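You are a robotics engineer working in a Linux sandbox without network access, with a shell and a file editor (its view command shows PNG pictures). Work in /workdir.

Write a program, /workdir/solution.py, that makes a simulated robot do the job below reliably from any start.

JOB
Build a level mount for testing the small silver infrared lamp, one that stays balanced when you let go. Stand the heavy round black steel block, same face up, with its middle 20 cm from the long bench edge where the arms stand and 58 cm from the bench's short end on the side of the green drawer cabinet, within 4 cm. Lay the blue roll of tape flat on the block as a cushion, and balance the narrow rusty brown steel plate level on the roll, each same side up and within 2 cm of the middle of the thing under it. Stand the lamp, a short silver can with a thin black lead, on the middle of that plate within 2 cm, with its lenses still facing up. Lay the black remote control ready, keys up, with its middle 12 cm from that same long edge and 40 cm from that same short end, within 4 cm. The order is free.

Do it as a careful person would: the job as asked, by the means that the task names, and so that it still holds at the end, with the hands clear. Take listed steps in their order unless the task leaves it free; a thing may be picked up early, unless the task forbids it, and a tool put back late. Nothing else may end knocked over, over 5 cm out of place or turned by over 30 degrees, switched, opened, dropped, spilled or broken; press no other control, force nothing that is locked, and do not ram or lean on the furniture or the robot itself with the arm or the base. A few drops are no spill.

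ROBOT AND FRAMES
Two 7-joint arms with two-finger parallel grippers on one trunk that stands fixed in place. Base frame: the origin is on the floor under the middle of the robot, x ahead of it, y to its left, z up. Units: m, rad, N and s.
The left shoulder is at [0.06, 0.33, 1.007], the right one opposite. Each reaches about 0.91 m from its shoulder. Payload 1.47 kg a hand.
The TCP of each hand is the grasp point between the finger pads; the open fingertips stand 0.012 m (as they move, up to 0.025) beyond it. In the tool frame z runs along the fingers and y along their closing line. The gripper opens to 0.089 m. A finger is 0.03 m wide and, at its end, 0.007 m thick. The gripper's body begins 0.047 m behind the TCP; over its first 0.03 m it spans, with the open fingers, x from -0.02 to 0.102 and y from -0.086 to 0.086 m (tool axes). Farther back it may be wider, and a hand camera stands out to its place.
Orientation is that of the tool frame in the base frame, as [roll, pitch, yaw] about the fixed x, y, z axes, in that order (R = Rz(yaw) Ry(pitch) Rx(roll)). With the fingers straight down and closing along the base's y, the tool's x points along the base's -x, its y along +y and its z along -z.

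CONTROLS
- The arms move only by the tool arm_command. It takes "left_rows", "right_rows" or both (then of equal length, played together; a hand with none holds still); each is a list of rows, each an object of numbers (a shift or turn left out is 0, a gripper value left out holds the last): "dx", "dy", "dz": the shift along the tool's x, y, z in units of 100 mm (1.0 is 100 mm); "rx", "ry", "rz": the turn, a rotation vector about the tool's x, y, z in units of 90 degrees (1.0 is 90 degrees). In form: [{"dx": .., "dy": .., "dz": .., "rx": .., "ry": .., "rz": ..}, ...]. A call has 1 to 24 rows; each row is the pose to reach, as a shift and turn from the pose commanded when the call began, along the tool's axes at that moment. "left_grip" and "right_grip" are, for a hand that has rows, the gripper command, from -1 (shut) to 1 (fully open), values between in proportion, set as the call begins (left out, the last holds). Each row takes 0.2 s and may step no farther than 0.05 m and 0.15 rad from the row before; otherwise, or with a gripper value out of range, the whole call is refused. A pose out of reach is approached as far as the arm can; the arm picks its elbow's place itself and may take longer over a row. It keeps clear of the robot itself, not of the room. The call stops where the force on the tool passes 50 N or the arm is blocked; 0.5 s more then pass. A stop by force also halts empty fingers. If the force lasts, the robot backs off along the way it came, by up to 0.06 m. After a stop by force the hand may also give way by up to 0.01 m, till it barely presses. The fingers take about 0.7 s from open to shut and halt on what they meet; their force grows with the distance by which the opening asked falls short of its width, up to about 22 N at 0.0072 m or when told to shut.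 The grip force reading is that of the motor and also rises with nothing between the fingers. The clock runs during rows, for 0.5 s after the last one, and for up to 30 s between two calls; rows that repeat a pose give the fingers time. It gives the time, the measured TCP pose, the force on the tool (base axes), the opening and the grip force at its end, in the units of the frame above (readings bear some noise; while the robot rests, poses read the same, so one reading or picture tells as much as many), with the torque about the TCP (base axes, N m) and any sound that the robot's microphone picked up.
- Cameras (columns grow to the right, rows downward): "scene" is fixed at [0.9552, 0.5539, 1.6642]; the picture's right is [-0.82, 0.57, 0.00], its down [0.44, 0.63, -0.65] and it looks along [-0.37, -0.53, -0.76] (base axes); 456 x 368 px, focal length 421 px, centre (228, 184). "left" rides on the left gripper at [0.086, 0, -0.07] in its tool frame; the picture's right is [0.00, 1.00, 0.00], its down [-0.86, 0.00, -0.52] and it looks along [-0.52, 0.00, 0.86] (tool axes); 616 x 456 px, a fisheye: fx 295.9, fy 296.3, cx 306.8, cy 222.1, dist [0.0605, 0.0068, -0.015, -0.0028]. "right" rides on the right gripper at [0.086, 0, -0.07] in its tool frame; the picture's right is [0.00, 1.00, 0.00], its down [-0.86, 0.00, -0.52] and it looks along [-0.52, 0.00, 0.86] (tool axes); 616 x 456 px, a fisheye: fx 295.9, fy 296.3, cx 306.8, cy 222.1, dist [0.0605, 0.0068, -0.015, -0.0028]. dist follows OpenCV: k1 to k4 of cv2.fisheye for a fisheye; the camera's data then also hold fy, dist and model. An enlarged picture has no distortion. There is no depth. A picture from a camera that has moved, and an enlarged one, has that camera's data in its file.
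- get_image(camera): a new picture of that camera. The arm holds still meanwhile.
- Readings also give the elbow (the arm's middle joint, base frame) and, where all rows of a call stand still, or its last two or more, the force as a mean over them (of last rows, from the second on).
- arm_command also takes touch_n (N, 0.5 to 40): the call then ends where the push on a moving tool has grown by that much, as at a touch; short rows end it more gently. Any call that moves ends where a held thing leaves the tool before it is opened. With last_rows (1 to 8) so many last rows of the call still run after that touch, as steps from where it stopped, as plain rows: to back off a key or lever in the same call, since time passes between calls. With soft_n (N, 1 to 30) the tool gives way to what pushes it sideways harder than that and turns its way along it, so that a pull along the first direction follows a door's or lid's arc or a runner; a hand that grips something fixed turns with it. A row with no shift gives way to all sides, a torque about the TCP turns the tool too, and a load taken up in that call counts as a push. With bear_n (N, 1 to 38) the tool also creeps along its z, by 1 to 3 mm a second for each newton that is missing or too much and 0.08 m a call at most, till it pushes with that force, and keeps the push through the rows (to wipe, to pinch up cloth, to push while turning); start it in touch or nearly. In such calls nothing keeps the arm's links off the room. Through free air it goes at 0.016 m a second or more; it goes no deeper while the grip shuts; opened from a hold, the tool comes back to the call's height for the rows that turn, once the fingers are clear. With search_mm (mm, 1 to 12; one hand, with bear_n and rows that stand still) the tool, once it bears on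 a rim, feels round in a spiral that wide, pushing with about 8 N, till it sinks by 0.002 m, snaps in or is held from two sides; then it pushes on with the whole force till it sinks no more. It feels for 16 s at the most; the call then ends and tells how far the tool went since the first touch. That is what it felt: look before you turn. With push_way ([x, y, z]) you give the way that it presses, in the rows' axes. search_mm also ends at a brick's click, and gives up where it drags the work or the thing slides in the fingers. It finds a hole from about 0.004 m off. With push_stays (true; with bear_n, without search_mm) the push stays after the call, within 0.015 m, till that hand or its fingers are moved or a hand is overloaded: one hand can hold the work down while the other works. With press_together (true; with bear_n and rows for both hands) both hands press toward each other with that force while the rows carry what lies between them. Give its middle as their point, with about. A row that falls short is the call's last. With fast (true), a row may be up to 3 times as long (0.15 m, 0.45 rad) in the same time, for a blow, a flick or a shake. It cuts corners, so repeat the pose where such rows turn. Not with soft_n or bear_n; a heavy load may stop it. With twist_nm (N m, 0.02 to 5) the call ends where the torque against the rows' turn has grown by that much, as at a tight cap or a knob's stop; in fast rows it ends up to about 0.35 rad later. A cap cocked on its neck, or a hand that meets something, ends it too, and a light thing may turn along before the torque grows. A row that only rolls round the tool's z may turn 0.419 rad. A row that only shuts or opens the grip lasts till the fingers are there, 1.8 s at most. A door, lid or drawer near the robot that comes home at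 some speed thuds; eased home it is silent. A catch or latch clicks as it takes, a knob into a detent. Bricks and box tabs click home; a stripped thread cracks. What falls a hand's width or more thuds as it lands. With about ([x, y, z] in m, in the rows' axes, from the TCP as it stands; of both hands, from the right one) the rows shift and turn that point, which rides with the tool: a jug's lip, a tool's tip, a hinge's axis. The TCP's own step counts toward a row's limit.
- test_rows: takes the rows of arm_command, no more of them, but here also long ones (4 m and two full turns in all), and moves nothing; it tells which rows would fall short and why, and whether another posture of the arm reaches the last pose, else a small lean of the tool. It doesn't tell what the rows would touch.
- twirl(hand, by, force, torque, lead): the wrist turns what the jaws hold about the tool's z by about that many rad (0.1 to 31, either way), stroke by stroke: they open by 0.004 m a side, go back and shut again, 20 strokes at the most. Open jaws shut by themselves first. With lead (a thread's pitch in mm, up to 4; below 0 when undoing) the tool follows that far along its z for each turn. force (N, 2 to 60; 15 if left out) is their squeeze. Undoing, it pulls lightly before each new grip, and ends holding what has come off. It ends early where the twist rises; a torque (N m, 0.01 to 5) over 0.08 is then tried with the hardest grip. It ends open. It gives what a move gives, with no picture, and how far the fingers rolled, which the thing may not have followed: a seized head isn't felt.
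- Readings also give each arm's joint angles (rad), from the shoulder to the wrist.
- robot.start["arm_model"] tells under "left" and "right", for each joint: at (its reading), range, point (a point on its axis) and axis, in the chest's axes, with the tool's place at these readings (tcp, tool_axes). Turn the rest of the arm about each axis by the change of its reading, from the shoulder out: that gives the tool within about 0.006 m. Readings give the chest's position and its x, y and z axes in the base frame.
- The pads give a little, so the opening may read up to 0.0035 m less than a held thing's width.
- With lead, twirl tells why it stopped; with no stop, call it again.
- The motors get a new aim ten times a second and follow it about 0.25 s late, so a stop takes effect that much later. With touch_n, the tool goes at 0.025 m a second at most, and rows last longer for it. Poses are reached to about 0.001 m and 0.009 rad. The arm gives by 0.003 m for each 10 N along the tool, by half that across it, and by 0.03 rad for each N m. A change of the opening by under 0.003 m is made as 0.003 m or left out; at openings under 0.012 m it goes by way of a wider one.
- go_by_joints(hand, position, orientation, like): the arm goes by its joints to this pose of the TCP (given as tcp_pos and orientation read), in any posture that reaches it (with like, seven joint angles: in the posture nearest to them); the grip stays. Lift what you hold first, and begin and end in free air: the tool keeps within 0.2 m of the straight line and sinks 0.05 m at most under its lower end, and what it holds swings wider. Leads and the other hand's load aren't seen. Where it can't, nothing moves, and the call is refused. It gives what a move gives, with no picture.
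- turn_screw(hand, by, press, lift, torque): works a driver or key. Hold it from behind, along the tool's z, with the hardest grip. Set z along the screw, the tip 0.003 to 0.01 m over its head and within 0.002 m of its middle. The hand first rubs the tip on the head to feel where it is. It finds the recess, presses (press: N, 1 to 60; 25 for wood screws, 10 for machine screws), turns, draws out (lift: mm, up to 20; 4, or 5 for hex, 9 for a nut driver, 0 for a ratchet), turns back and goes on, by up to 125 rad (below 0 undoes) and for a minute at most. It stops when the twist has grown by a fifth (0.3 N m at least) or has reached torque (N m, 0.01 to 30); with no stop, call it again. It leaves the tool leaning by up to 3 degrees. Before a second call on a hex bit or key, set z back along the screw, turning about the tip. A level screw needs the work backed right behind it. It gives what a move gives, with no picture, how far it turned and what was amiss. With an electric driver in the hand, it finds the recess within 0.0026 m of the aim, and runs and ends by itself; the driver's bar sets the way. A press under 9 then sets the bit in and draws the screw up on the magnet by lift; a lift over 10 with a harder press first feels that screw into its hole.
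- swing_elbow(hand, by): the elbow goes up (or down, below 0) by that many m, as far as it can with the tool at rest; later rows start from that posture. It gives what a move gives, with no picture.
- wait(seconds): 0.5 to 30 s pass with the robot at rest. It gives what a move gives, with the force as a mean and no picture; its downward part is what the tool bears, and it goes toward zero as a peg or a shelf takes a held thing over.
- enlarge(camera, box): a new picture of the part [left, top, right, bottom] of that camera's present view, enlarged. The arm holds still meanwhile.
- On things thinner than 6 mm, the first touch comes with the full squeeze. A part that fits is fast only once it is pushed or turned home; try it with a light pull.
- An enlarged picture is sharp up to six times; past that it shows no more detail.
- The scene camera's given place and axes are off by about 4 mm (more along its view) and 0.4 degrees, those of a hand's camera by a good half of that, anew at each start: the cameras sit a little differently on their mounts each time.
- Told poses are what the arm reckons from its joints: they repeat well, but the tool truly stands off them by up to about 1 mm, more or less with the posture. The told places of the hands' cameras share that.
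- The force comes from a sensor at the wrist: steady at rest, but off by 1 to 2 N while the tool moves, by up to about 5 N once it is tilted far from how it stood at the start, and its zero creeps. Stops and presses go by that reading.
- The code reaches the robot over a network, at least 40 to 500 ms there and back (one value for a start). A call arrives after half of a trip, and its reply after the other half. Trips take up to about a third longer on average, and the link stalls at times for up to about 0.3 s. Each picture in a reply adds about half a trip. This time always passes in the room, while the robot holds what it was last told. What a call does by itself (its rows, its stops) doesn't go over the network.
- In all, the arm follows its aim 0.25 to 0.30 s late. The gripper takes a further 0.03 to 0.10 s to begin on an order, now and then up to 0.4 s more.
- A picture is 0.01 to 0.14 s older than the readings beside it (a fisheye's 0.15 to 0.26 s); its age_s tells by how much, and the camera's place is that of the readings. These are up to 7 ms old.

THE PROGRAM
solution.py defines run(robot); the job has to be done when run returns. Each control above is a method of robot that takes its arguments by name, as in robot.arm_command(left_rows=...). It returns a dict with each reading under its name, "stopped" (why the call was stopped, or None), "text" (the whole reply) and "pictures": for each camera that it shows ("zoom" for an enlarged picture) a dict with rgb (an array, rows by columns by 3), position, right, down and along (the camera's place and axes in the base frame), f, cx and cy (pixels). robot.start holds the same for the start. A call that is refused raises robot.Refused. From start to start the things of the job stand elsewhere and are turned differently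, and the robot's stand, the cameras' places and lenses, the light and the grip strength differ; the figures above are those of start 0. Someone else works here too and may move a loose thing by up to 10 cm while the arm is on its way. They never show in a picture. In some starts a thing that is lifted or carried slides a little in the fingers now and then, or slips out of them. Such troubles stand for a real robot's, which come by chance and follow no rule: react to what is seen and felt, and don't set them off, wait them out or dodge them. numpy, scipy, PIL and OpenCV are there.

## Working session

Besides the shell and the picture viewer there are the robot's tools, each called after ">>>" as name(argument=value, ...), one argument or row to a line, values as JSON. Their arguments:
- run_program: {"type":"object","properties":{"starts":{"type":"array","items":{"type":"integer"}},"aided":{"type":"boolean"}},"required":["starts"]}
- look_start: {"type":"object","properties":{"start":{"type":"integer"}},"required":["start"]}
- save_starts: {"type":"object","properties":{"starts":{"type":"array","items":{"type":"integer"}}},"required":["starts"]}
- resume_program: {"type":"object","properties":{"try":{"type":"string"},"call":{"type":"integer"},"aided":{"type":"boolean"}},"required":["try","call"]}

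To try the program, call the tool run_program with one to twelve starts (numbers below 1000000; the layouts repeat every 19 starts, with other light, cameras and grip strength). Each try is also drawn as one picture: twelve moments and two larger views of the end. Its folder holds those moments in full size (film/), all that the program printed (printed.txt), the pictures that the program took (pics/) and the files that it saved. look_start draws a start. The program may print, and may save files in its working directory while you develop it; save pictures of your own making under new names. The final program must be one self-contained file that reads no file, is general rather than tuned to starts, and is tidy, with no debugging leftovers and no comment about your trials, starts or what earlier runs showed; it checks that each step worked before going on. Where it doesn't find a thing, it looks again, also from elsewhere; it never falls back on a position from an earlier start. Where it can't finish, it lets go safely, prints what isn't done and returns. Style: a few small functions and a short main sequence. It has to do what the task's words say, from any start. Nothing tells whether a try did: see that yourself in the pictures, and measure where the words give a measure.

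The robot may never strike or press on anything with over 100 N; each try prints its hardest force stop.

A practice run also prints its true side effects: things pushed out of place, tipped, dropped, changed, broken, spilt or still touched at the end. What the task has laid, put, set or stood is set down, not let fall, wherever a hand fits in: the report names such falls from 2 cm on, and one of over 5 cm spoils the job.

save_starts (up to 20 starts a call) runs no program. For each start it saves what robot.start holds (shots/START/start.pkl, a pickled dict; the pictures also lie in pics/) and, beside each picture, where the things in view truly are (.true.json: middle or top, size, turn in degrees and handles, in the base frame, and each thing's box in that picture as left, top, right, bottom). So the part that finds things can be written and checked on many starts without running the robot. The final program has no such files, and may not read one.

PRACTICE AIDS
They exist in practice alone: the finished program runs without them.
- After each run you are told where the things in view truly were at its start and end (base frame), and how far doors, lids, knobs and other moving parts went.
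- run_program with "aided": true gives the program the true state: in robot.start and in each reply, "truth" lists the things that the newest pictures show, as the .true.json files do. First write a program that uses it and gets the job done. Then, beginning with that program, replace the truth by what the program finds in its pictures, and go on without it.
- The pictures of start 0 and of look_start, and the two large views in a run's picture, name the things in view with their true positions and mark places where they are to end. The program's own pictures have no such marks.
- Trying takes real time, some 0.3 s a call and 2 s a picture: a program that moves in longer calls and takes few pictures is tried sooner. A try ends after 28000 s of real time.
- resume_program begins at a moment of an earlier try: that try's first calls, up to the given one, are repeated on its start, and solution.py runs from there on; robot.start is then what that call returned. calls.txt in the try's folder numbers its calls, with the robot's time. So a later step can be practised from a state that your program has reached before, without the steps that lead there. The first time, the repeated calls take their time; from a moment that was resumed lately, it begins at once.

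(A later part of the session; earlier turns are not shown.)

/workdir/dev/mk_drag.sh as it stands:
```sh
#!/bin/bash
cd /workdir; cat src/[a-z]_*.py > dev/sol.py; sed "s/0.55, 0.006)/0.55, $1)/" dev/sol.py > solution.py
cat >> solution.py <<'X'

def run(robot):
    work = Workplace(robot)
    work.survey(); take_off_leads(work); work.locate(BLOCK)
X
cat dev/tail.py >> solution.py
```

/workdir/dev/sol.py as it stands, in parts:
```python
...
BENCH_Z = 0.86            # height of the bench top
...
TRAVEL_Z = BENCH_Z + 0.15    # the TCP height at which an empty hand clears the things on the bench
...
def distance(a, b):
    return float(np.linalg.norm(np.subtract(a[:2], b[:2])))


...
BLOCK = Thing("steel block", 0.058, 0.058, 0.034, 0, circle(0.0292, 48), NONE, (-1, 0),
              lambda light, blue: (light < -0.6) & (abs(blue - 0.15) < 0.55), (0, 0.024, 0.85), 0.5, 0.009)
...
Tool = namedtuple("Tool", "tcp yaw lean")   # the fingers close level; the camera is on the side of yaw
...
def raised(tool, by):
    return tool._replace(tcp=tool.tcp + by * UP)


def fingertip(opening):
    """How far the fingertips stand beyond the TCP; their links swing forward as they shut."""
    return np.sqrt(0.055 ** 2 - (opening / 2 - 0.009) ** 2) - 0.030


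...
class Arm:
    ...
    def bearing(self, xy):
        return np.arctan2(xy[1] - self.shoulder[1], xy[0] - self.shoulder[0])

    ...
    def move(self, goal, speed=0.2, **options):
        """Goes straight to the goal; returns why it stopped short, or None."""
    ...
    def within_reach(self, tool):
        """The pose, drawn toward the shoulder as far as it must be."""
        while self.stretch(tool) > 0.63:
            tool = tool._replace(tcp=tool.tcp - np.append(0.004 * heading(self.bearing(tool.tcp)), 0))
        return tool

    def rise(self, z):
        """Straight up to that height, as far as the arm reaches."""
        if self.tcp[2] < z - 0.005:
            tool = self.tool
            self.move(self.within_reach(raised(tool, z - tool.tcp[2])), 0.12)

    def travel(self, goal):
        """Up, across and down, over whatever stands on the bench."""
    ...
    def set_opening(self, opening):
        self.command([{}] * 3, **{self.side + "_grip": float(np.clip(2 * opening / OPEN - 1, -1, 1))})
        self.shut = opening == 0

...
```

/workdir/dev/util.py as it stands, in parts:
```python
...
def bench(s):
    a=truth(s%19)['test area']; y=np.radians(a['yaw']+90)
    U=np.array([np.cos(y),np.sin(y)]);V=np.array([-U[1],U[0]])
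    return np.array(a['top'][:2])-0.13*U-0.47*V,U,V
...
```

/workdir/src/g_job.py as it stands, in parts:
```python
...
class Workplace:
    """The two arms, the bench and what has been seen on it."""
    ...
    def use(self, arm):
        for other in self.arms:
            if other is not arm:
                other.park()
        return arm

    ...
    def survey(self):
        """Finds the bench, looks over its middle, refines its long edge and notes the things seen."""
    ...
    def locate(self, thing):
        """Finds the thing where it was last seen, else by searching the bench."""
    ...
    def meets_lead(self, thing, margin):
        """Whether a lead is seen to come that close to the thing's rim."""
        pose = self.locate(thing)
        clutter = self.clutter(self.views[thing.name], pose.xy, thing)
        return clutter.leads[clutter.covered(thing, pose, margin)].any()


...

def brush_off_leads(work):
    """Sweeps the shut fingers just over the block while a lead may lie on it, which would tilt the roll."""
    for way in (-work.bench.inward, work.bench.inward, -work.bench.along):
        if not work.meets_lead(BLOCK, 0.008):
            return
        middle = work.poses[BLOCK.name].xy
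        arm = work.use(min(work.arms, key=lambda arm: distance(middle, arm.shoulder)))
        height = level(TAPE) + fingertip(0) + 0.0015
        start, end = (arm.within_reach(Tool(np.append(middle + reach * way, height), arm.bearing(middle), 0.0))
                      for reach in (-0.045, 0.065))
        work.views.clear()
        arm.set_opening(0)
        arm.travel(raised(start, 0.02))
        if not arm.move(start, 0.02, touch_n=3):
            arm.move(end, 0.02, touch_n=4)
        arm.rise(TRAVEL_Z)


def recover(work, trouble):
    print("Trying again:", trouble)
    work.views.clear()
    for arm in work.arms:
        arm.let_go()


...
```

```bash
cd /workdir && grep -n "PLAN\|SAY\|right_grip': -1\|left_grip': -1" runs/027_start23/log.txt | cut -c1-150; awk '/grip.: -1/{c++} c==1' runs/027_start23/log.txt | head -24 | cut -c1-170; cat dev/vw.py; grep "match.*steel block" runs/027_start23/log.txt | cut -c1-120
```

```text
21:146.1    r 3 {'right_grip': -1.0} [0.5928, -0.036, 1.0264] F [0.2, -0.4, 0.4] w 0.0 q [0.3, 0.1, 0.2, 2.0, -0.0, 0.6, 0.0] ez 1.29  
31:163.8    r 3 {'right_grip': -1.0} [0.5951, -0.0344, 1.0254] F [-0.2, -0.4, 0.2] w 0.0 q [0.3, 0.1, 0.2, 1.9, -0.0, 0.6, 0.0] ez 1.29  
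41:176.3    r 3 {'right_grip': -1.0} [0.5935, -0.0359, 1.0259] F [0.3, -0.3, 0.2] w 0.0 q [0.3, 0.1, 0.2, 2.0, -0.0, 0.6, 0.0] ez 1.29  
54:195.1 PLAN roll of tape right yaw/lean/end [40.0, 5.0, 40.0] off 0.0 lift 0.909 end [0.632, -0.017] cpu 0.4
63:207.2    r 3 {'right_grip': -1.0} [0.623, -0.1391, 0.8872] F [-0.3, -0.2, 1.0] w 0.062 q [0.2, 0.4, 0.2, 1.7, -0.0, 0.9, -0.4] ez 1.25  
81:224.4 PLAN steel plate right yaw/lean/end [81.0, 5.0, 40.0] off 0.0 lift 0.928 end [0.631, -0.018] cpu 1.0
91:239.2    r 3 {'right_grip': -1.0} [0.5255, -0.2516, 0.8853] F [0.0, -0.1, 0.8] w 0.0428 q [0.4, 0.1, -0.2, 2.2, 0.1, 0.8, -1.4] ez 1.29  
116:272.7 PLAN remote control left yaw/lean/end [-87.0, 15.0, -60.0] off -0.011999999999999997 lift 0.934 end [0.548, -0.201] cpu 1.1
126:290.3    l 3 {'left_grip': -1.0} [0.6207, 0.1013, 0.8878] F [-0.1, 0.2, 0.7] w 0.0392 q [0.3, 0.5, -0.0, 1.7, 0.3, 0.9, -1.4] ez 1.25  
147:327.4 PLAN infrared lamp left yaw/lean/end [-33.0, 10.0, -32.0] off 0.0 lift 0.934 end [0.631, -0.016] cpu 0.1
156:340.3    l 3 {'left_grip': -1.0} [0.6697, 0.2268, 0.9086] F [0.1, 0.5, 0.8] w 0.0608 q [0.5, 0.5, -0.4, 1.7, 0.3, 0.9, -0.6] ez 1.25  
173:365.6 SAY Everything is in place.
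146.1    r 3 {'right_grip': -1.0} [0.5928, -0.036, 1.0264] F [0.2, -0.4, 0.4] w 0.0 q [0.3, 0.1, 0.2, 2.0, -0.0, 0.6, 0.0] ez 1.29  
147.8    r 5  [0.6397, -0.0333, 1.0101] F [-0.1, 0.0, 0.2] w 0.0 q [0.4, 0.7, 0.2, 0.9, -0.1, 1.5, 0.0] ez 1.19  
149.0    r 2  [0.6678, -0.019, 0.9389] F [-0.2, -0.1, 0.1] w 0.0 q [0.4, 0.9, 0.2, 0.9, -0.1, 1.4, 0.0] ez 1.16  
150.6    r 5 {'touch_n': 3} [0.6691, -0.0187, 0.9211] F [0.0, -0.1, 0.6] w 0.0 q [0.4, 0.9, 0.2, 0.9, -0.1, 1.4, 0.0] ez 1.16  
156.0    r 24 {'touch_n': 4} [0.5725, -0.016, 0.9193] F [0.4, -0.1, 0.5] w 0.0 q [0.4, 0.5, 0.2, 1.5, -0.1, 1.1, 0.1] ez 1.24  
157.0    r 2 {'touch_n': 4} [0.5651, -0.0155, 0.9198] F [0.0, 0.3, 0.2] w 0.0 q [0.4, 0.5, 0.2, 1.6, -0.1, 1.1, 0.1] ez 1.25  
158.4    r 4  [0.5645, -0.0155, 1.0094] F [-0.4, 0.0, -0.5] w 0.0 q [0.4, 0.4, 0.2, 1.4, -0.1, 1.4, 0.1] ez 1.25  
160.2    r 3 {'right_grip': 1.0} [0.5649, -0.0153, 1.0103] F [0.1, 0.1, 0.3] w 0.0888 q [0.4, 0.4, 0.2, 1.4, -0.1, 1.4, 0.1] ez 1.25  
161.8    r 5  [0.5951, -0.0344, 1.0255] F [-0.2, -0.4, 0.3] w 0.0888 q [0.3, 0.1, 0.2, 2.0, -0.0, 0.6, 0.0] ez 1.29  
161.8 match 10 steel block r 0.008 base 0.86 score 0.82 ([0.629, -0.016], 0) ('err', [1.0, 3.0], 'z', 0.86, 'tilt', 0)
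import sys,pickle,numpy as np,cv2
d=sys.argv[1]; V=pickle.load(open(d+'/views.pkl','rb')); ims=[]
for n in map(int,sys.argv[2:]):
    im=np.ascontiguousarray(V[n][0]['rgb'][...,::-1]); im=cv2.resize(im,(493,365)); cv2.putText(im,str(n),(5,25),0,.8,(0,255,255),2); ims.append(im)
while len(ims)%3: ims.append(ims[0]*0)
cv2.imwrite('dev/h.png',np.vstack([np.hstack(ims[i:i+3]) for i in range(0,len(ims),3)]))
131.4 match 6 steel block r 0.36 base 0.86 score 0.71 ([0.63, -0.016], 0) ('err', [2.0, 3.0], 'z', 0.86, 'tilt', 0)
131.4 match 7 steel block r 0.36 base 0.86 score 0.78 ([0.628, -0.017], 0) ('err', [-0.0, 2.0], 'z', 0.86, 'tilt', 0)
144.1 match 9 steel block r 0.008 base 0.86 score 0.66 ([0.63, -0.015], 0) ('err', [2.0, 4.0], 'z', 0.86, 'tilt', 0)
161.8 match 10 steel block r 0.008 base 0.86 score 0.82 ([0.629, -0.016], 0) ('err', [1.0, 3.0], 'z', 0.86, 'tilt', 0)
174.3 match 11 steel block r 0.008 base 0.86 score 0.82 ([0.631, -0.017], 0) ('err', [1.0, 2.0], 'z', 0.86, 'tilt', 0)
192.9 match 12 steel block r 0.008 base 0.86 score 0.81 ([0.632, -0.017], 0) ('err', [2.0, 2.0], 'z', 0.86, 'tilt', 0)
210.0 match 16 steel block r 0.03 base 0.86 score 0.7 ([0.631, -0.018], 0) ('err', [1.0, 1.0], 'z', 0.86, 'tilt', 0)
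```

View /workdir/runs/027_start23/film.png

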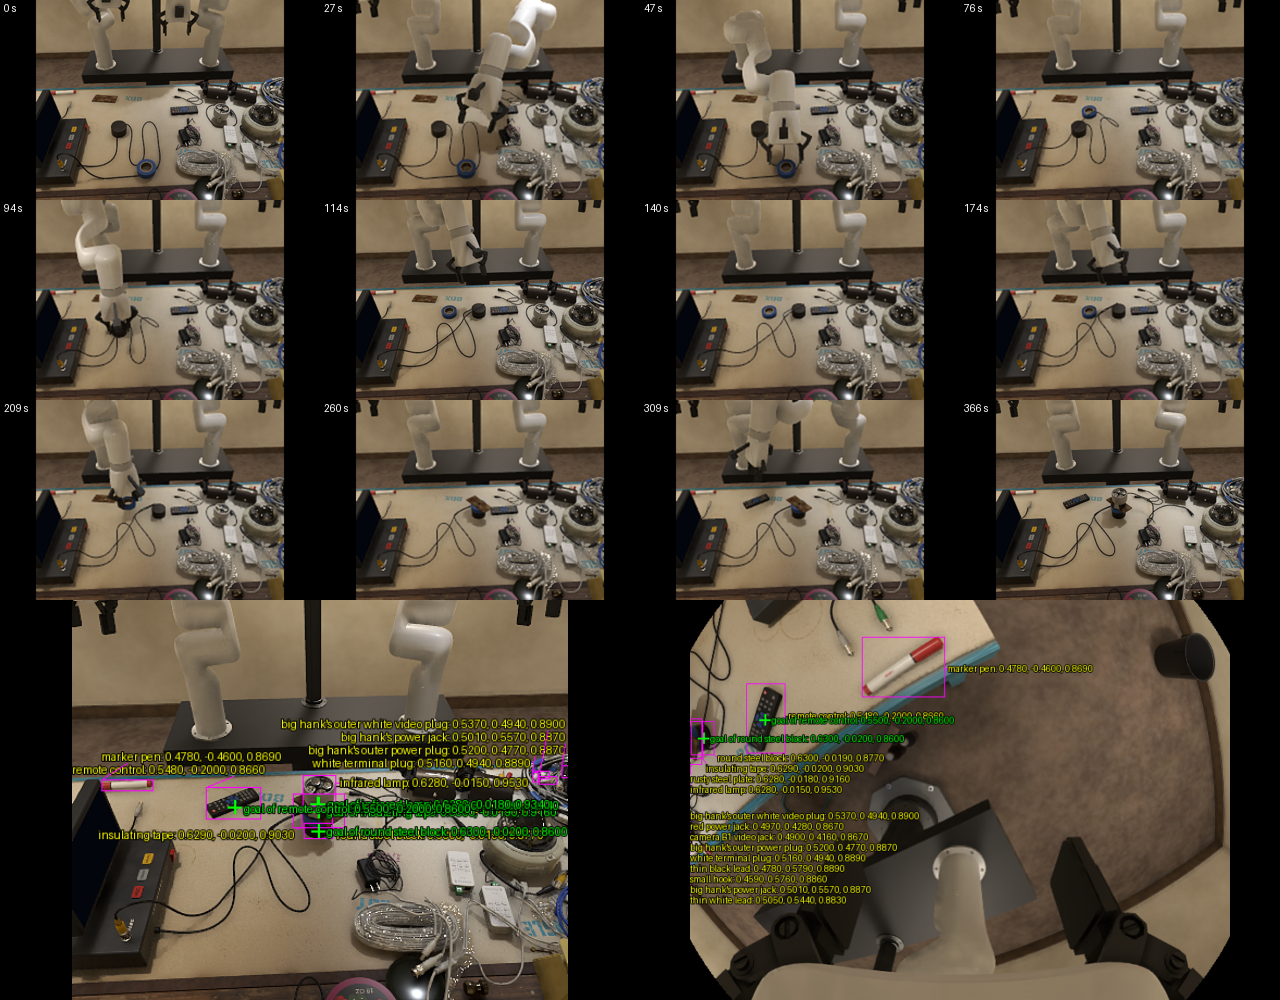

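```bash
cd /workdir && sed -n 31,52p runs/027_start23/log.txt | grep touch_n | cut -c1-230; python3 dev/vw.py runs/027_start23 9 10 11 12
```

```text
168.3    r 6 {'touch_n': 3} [0.5834, -0.0165, 0.9189] F [-0.2, -0.2, 0.9] w 0.0 q [0.4, 0.5, 0.2, 1.5, -0.1, 1.1, 0.1] ez 1.24  
169.5    r 23 {'touch_n': 4} [0.5861, -0.0166, 0.9186] F [0.1, 0.0, 1.0] w 0.0 q [0.4, 0.5, 0.2, 1.5, -0.1, 1.2, 0.1] ez 1.23 stopped in row 3 (right hand): the force on the tool changed by as much as was asked; the commanded pose
180.5    r 5 {'touch_n': 3} [0.6313, 0.0281, 0.92] F [-0.5, 0.0, 0.6] w 0.0 q [0.4, 0.8, 0.2, 1.0, -0.2, 1.3, 0.1] ez 1.17  
185.9    r 24 {'touch_n': 4} [0.6311, -0.0662, 0.9203] F [0.1, 0.2, 0.5] w 0.0 q [0.3, 0.6, 0.2, 1.4, -0.1, 1.2, 0.0] ez 1.22  
187.3    r 4 {'touch_n': 4} [0.6308, -0.0816, 0.9194] F [-0.2, 0.0, 0.6] w 0.0 q [0.3, 0.6, 0.2, 1.4, -0.1, 1.2, -0.0] ez 1.23  
```

View /workdir/dev/h.png

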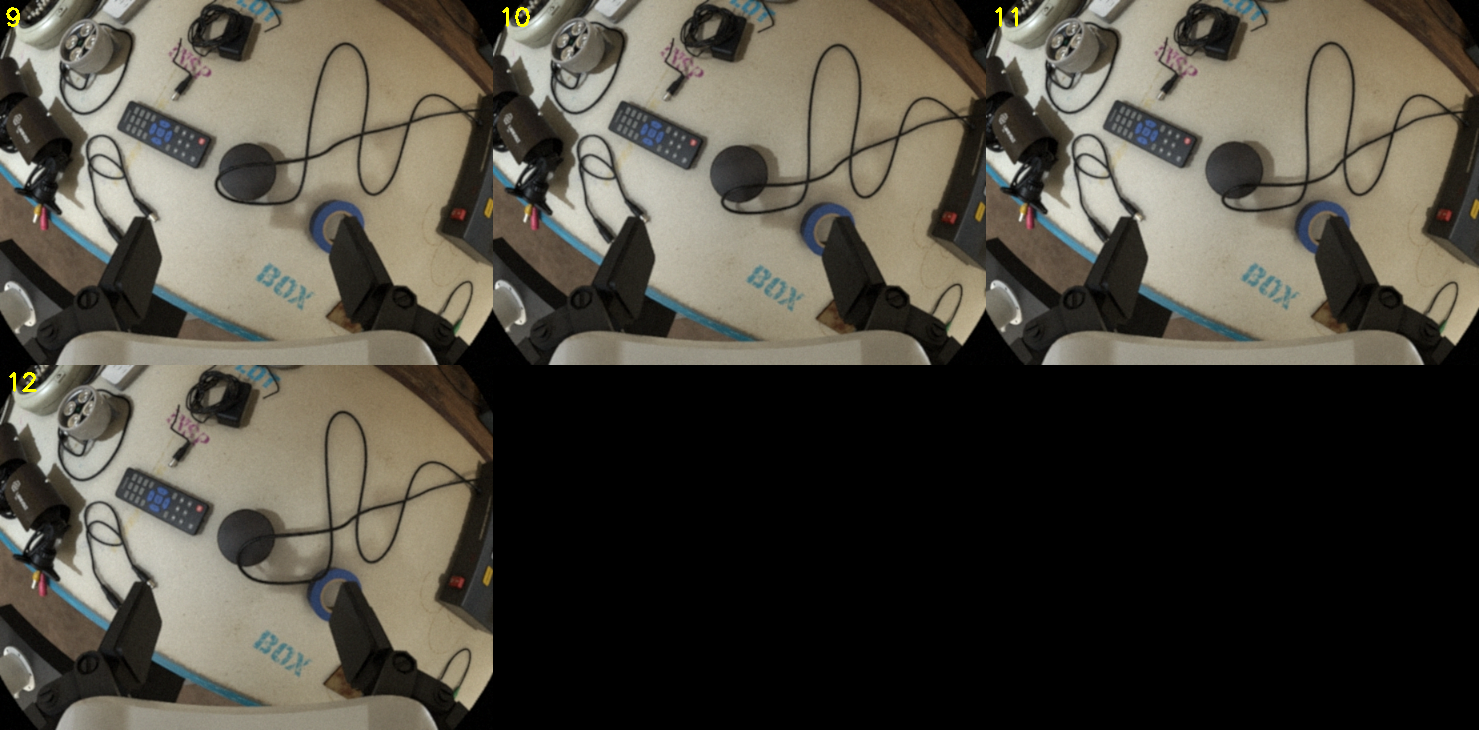

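```bash
cd /workdir && python3 - <<'X'
p='src/g_job.py'; s=open(p).read()
old=s[s.index("def brush_off_leads("):s.index("def recover(")]
new='''def brush_off_leads(work):
    """Sweeps the shut fingers over the block and down past its rim while a lead may lie on it."""
    for way in (-work.bench.inward, -work.bench.along, -work.bench.inward):
        if not work.meets_lead(BLOCK, 0.008):
            return
        middle = work.poses[BLOCK.name].xy
        arm = work.use(min(work.arms, key=lambda arm: distance(middle, arm.shoulder)))
        path = [Tool(np.append(middle + reach * way, BENCH_Z + height + fingertip(0)), arm.bearing(middle), 0.0)
                for reach, height in ((-0.045, 0.0365), (0.048, 0.0365), (0.06, 0.012), (0.1, 0.012))]
        work.views.clear()
        arm.set_opening(0)
        arm.travel(arm.within_reach(raised(path[0], 0.02)))
        for tool in path:
            if arm.move(arm.within_reach(tool), 0.02, touch_n=4):
                break
        arm.rise(TRAVEL_Z)


'''
s=s.replace(old,new); open(p,'w').write(s)
X
cat > dev/mk_brush.sh <<'Y'
#!/bin/bash
cd /workdir; cat src/[a-z]_*.py > dev/sol.py; cp dev/sol.py solution.py
cat >> solution.py <<'X'

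def run(robot):
    work = Workplace(robot)
    work.survey(); brush_off_leads(work); work.locate(BLOCK)
X
cat dev/tail.py >> solution.py
Y
chmod +x dev/mk_brush.sh; dev/mk_brush.sh
```

```text
(no output)
```

>>> resume_program(
  try="023_start23",
  call=56,
  aided=true,
)

```text
start 23: the program ran to its end; ended at 210 s after 49 calls; force stops 0; side effects: test video lead was pushed out of place; picture: runs/028_start23/film.png
truly, at the start (base frame, m): round steel block middle [0.721, -0.172, 0.88], turned 161.0 degrees; test area top [0.56, -0.13, 0.86], turned -90.0 degrees; insulating tape middle [0.888, -0.07, 0.872], turned -154.0 degrees; rusty steel plate middle [0.525, -0.254, 0.863], turned -90.0 degrees; infrared lamp middle [0.668, 0.227, 0.895], turned -90.0 degrees; remote control middle [0.62, 0.088, 0.866], turned -177.0 degrees; extension jack middle [0.486, 0.093, 0.866], turned 173.0 degrees; camera stand middle [0.498, 0.194, 0.893], turned to -0.0 degrees (shut 0.0, open 70.0); pink power jack middle [0.436, 0.201, 0.866], turned -169.0 degrees; extension plug middle [0.531, 0.065, 0.865], turned -14.0 degrees; camera B2 video jack middle [0.437, 0.215, 0.867], turned 180.0 degrees; black power lead middle [0.464, 0.206, 0.869]; black video lead middle [0.464, 0.212, 0.868]; wing nut middle [0.525, 0.189, 0.873], turned to -0.0 degrees (shut 0.0, open 90.0); black extension lead middle [0.547, 0.138, 0.863]; bullet camera middle [0.539, 0.235, 0.892], turned -104.0 degrees
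truly, at the end (base frame, m): round steel block middle [0.628, -0.019, 0.877], turned 162.0 degrees; test area top [0.56, -0.13, 0.86], turned -90.0 degrees; insulating tape middle [0.626, -0.16, 0.869], turned -145.0 degrees; rusty steel plate middle [0.525, -0.254, 0.863], turned -90.0 degrees; infrared lamp middle [0.668, 0.227, 0.895], turned -90.0 degrees; remote control middle [0.62, 0.088, 0.866], turned -177.0 degrees; all channels key middle [0.612, 0.04, 0.873], slid to -0.0 (shut 0.0, open 0.001); red power key middle [0.633, 0.041, 0.873], slid to -0.0 (shut 0.0, open 0.001); blue up key middle [0.621, 0.077, 0.873], slid to -0.0 (shut 0.0, open 0.001); blue right key middle [0.61, 0.087, 0.873], slid to -0.0 (shut 0.0, open 0.001); blue enter key middle [0.62, 0.087, 0.873], slid to -0.0 (shut 0.0, open 0.001); blue left key middle [0.63, 0.088, 0.873], slid to -0.0 (shut 0.0, open 0.001); extension plug middle [0.531, 0.065, 0.865], turned -14.0 degrees; blue down key middle [0.62, 0.098, 0.873], slid to -0.0 (shut 0.0, open 0.001); fast key middle [0.608, 0.11, 0.873], slid to -0.0 (shut 0.0, open 0.001); slow key middle [0.619, 0.111, 0.873], slid to -0.0 (shut 0.0, open 0.001)
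truly, parts that move: camera stand turns from 0 (shut) to 70 (open) degrees: -0 at the start, -0 to -0 on the way, -0 at the end; wing nut turns from 0 (shut) to 90 (open) degrees: -0 at the start, -0 to -0 on the way, -0 at the end; all channels key slides from 0 (shut) to 1 (open) mm: -0 at the start, -0 to -0 on the way, -0 at the end; red power key slides from 0 (shut) to 1 (open) mm: -0 at the start, -0 to -0 on the way, -0 at the end; channel three key slides from 0 (shut) to 1 (open) mm: -0 at the start, -0 to -0 on the way, -0 at the end; channel two key slides from 0 (shut) to 1 (open) mm: -0 at the start, -0 to -0 on the way, -0 at the end; channel one key slides from 0 (shut) to 1 (open) mm: -0 at the start, -0 to -0 on the way, -0 at the end; channel six key slides from 0 (shut) to 1 (open) mm: -0 at the start, -0 to -0 on the way, -0 at the end
tilts [0, 0, 0, 0, 0]
```

```bash
cd /workdir && grep "touch_n\|match.*block" runs/028_start23/log.txt | cut -c1-130; python3 dev/vw.py runs/028_start23 8 9 10 11 2>&1 | tail -1
```

```text
130.4 match 6 steel block r 0.36 base 0.86 score 0.73 ([0.631, -0.012], 0) ('err', [3.0, 7.0], 'z', 0.86, 'tilt', 0)
130.4 match 7 steel block r 0.36 base 0.86 score 0.79 ([0.628, -0.017], 0) ('err', [-0.0, 2.0], 'z', 0.86, 'tilt', 0)
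137.1 match 8 steel block r 0.008 base 0.86 score 0.53 ([0.627, -0.018], 0) ('err', [-1.0, 1.0], 'z', 0.86, 'tilt', 0)
152.6    r 6 {'touch_n': 4} [0.6685, -0.0198, 0.9194] F [0.1, -0.2, 0.8] w 0.0 q [0.4, 0.9, 0.2, 0.9, -0.2, 1.4, 0.0] ez 1.16  
157.8    r 23 {'touch_n': 4} [0.5785, -0.019, 0.92] F [-0.2, -0.2, 0.6] w 0.0 q [0.3, 0.5, 0.3, 1.5, -0.1, 1.1, 0.1] ez 1.24  
159.8    r 7 {'touch_n': 4} [0.5663, -0.0187, 0.8967] F [0.1, -0.6, 0.6] w 0.0 q [0.3, 0.5, 0.3, 1.6, -0.1, 1.1, 0.1] ez 1.24  
161.8    r 10 {'touch_n': 4} [0.5478, -0.0193, 0.8963] F [0.7, -1.0, 0.6] w 0.0 q [0.3, 0.4, 0.3, 1.7, -0.1, 1.0, 0.2] ez 1.25 sto
166.8 match 9 steel block r 0.008 base 0.86 score 0.79 ([0.629, -0.017], 0) ('err', [1.0, 2.0], 'z', 0.86, 'tilt', 0)
173.3    r 5 {'touch_n': 4} [0.6284, 0.0278, 0.9208] F [-0.1, -0.2, 0.8] w 0.0 q [0.4, 0.8, 0.2, 1.0, -0.2, 1.3, 0.1] ez 1.18  
178.7    r 24 {'touch_n': 4} [0.6291, -0.0653, 0.9217] F [-0.2, 0.1, 0.6] w 0.0 q [0.3, 0.6, 0.2, 1.4, -0.1, 1.2, 0.0] ez 1.22  
180.9    r 8 {'touch_n': 4} [0.629, -0.078, 0.8955] F [0.0, 0.0, 0.8] w 0.0 q [0.2, 0.6, 0.2, 1.4, -0.1, 1.1, -0.0] ez 1.22  
183.5    r 10 {'touch_n': 4} [0.6285, -0.1178, 0.897] F [0.1, -0.1, 0.3] w 0.0 q [0.2, 0.5, 0.2, 1.5, -0.1, 1.1, -0.1] ez 1.23  
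188.5 match 10 steel block r 0.008 base 0.86 score 0.79 ([0.629, -0.017], 0) ('err', [1.0, 2.0], 'z', 0.86, 'tilt', 0)
195.0    r 5 {'touch_n': 4} [0.6679, -0.0215, 0.9207] F [0.1, -0.7, 0.7] w 0.0 q [0.3, 0.9, 0.2, 0.9, -0.2, 1.4, 0.0] ez 1.16  
200.0    r 22 {'touch_n': 4} [0.5809, -0.0166, 0.921] F [-0.1, -0.1, 0.7] w 0.0 q [0.3, 0.5, 0.3, 1.5, -0.2, 1.2, 0.1] ez 1.24  
202.0    r 7 {'touch_n': 4} [0.5687, -0.0175, 0.896] F [0.0, -0.4, 0.5] w 0.0 q [0.3, 0.5, 0.3, 1.6, -0.1, 1.1, 0.1] ez 1.24  
204.6    r 10 {'touch_n': 4} [0.5297, -0.0171, 0.8961] F [0.3, 0.0, 0.4] w 0.0 q [0.3, 0.4, 0.3, 1.8, -0.1, 1.0, 0.2] ez 1.26  
209.7 match 11 steel block r 0.008 base 0.86 score 0.73 ([0.629, -0.015], 0) ('err', [1.0, 4.0], 'z', 0.86, 'tilt', 0)
```

View /workdir/dev/h.png

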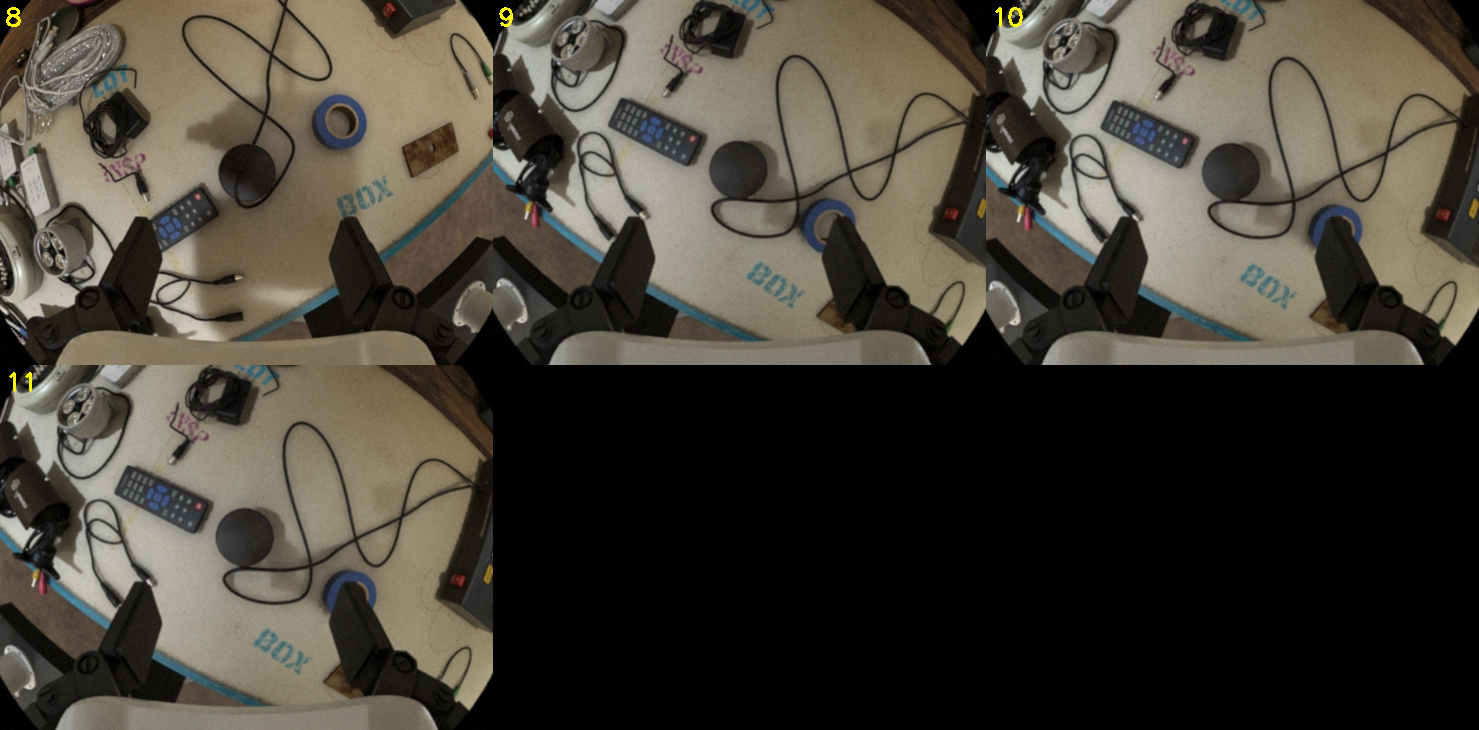

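```bash
cd /workdir && python3 - <<'X'
p='src/g_job.py'; s=open(p).read()
old=s[s.index("def brush_off_leads("):s.index("def recover(")]
new='''def brush_off_leads(work):
    """Sweeps the shut fingers over the block and down past its rim, if a lead may lie on it and tilt the roll."""
    if not work.meets_lead(BLOCK, 0.008):
        return
    middle = work.poses[BLOCK.name].xy
    arm = work.use(min(work.arms, key=lambda arm: distance(middle, arm.shoulder)))
    path = [Tool(np.append(middle + across * work.bench.inward, BENCH_Z + z + fingertip(0)), arm.bearing(middle), 0.0)
            for across, z in ((0.045, 0.0365), (-0.048, 0.0365), (-0.06, 0.012), (-0.07, 0.012))]
    work.views.clear()
    arm.set_opening(0)
    arm.travel(arm.within_reach(raised(path[0], 0.02)))
    for tool in path:
        if arm.move(arm.within_reach(tool), 0.02, touch_n=4):
            break


'''
s=s.replace(old,new); open(p,'w').write(s)
X
dev/mk_brush.sh
```

```text
(no output)
```

>>> resume_program(
  try="023_start23",
  call=56,
  aided=true,
)

```text
start 23: the program ran to its end; ended at 165 s after 27 calls; force stops 0; side effects: none; picture: runs/029_start23/film.png
truly, at the start (base frame, m): round steel block middle [0.721, -0.172, 0.88], turned 161.0 degrees; test area top [0.56, -0.13, 0.86], turned -90.0 degrees; insulating tape middle [0.888, -0.07, 0.872], turned -154.0 degrees; rusty steel plate middle [0.525, -0.254, 0.863], turned -90.0 degrees; infrared lamp middle [0.668, 0.227, 0.895], turned -90.0 degrees; remote control middle [0.62, 0.088, 0.866], turned -177.0 degrees; extension jack middle [0.486, 0.093, 0.866], turned 173.0 degrees; camera stand middle [0.498, 0.194, 0.893], turned to -0.0 degrees (shut 0.0, open 70.0); pink power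 jack middle [0.436, 0.201, 0.866], turned -169.0 degrees; extension plug middle [0.531, 0.065, 0.865], turned -14.0 degrees; camera B2 video jack middle [0.437, 0.215, 0.867], turned 180.0 degrees; black power lead middle [0.464, 0.206, 0.869]; black video lead middle [0.464, 0.212, 0.868]; wing nut middle [0.525, 0.189, 0.873], turned to -0.0 degrees (shut 0.0, open 90.0); black extension lead middle [0.547, 0.138, 0.863]; bullet camera middle [0.539, 0.235, 0.892], turned -104.0 degrees
truly, at the end (base frame, m): round steel block middle [0.628, -0.019, 0.877], turned 162.0 degrees; test area top [0.56, -0.13, 0.86], turned -90.0 degrees; insulating tape middle [0.622, -0.14, 0.869], turned -144.0 degrees; rusty steel plate middle [0.525, -0.254, 0.863], turned -90.0 degrees; infrared lamp middle [0.668, 0.227, 0.895], turned -90.0 degrees; remote control middle [0.62, 0.088, 0.866], turned -177.0 degrees; all channels key middle [0.612, 0.04, 0.873], slid to -0.0 (shut 0.0, open 0.001); red power key middle [0.633, 0.041, 0.873], slid to -0.0 (shut 0.0, open 0.001); blue up key middle [0.621, 0.077, 0.873], slid to -0.0 (shut 0.0, open 0.001); blue right key middle [0.61, 0.087, 0.873], slid to -0.0 (shut 0.0, open 0.001); blue enter key middle [0.62, 0.087, 0.873], slid to -0.0 (shut 0.0, open 0.001); extension plug middle [0.531, 0.065, 0.865], turned -14.0 degrees; blue left key middle [0.63, 0.088, 0.873], slid to -0.0 (shut 0.0, open 0.001); blue down key middle [0.62, 0.098, 0.873], slid to -0.0 (shut 0.0, open 0.001); fast key middle [0.608, 0.11, 0.873], slid to -0.0 (shut 0.0, open 0.001); slow key middle [0.619, 0.111, 0.873], slid to -0.0 (shut 0.0, open 0.001)
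truly, parts that move: camera stand turns from 0 (shut) to 70 (open) degrees: -0 at the start, -0 to -0 on the way, -0 at the end; wing nut turns from 0 (shut) to 90 (open) degrees: -0 at the start, -0 to -0 on the way, -0 at the end; all channels key slides from 0 (shut) to 1 (open) mm: -0 at the start, -0 to -0 on the way, -0 at the end; red power key slides from 0 (shut) to 1 (open) mm: -0 at the start, -0 to -0 on the way, -0 at the end; channel three key slides from 0 (shut) to 1 (open) mm: -0 at the start, -0 to -0 on the way, -0 at the end; channel two key slides from 0 (shut) to 1 (open) mm: -0 at the start, -0 to -0 on the way, -0 at the end; channel one key slides from 0 (shut) to 1 (open) mm: -0 at the start, -0 to -0 on the way, -0 at the end; channel six key slides from 0 (shut) to 1 (open) mm: -0 at the start, -0 to -0 on the way, -0 at the end
tilts [0, 0, 0, 0, 0]
```

```bash
cd /workdir && python3 dev/vw.py runs/029_start23 8 9; dev/mk_drag.sh 0.006
```

```text
(no output)
```

View /workdir/dev/h.png

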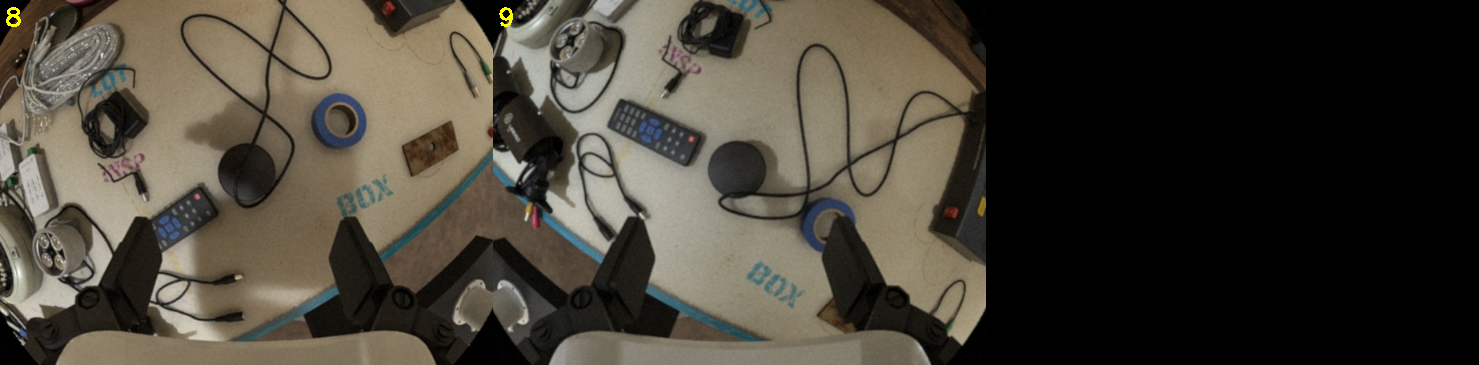

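```bash
cd /workdir && sed -i 's/(-0.07, 0.012))\]/(-0.08, 0.012))]/' src/g_job.py && dev/mk_drag.sh 0.006
```

```text
(no output)
```

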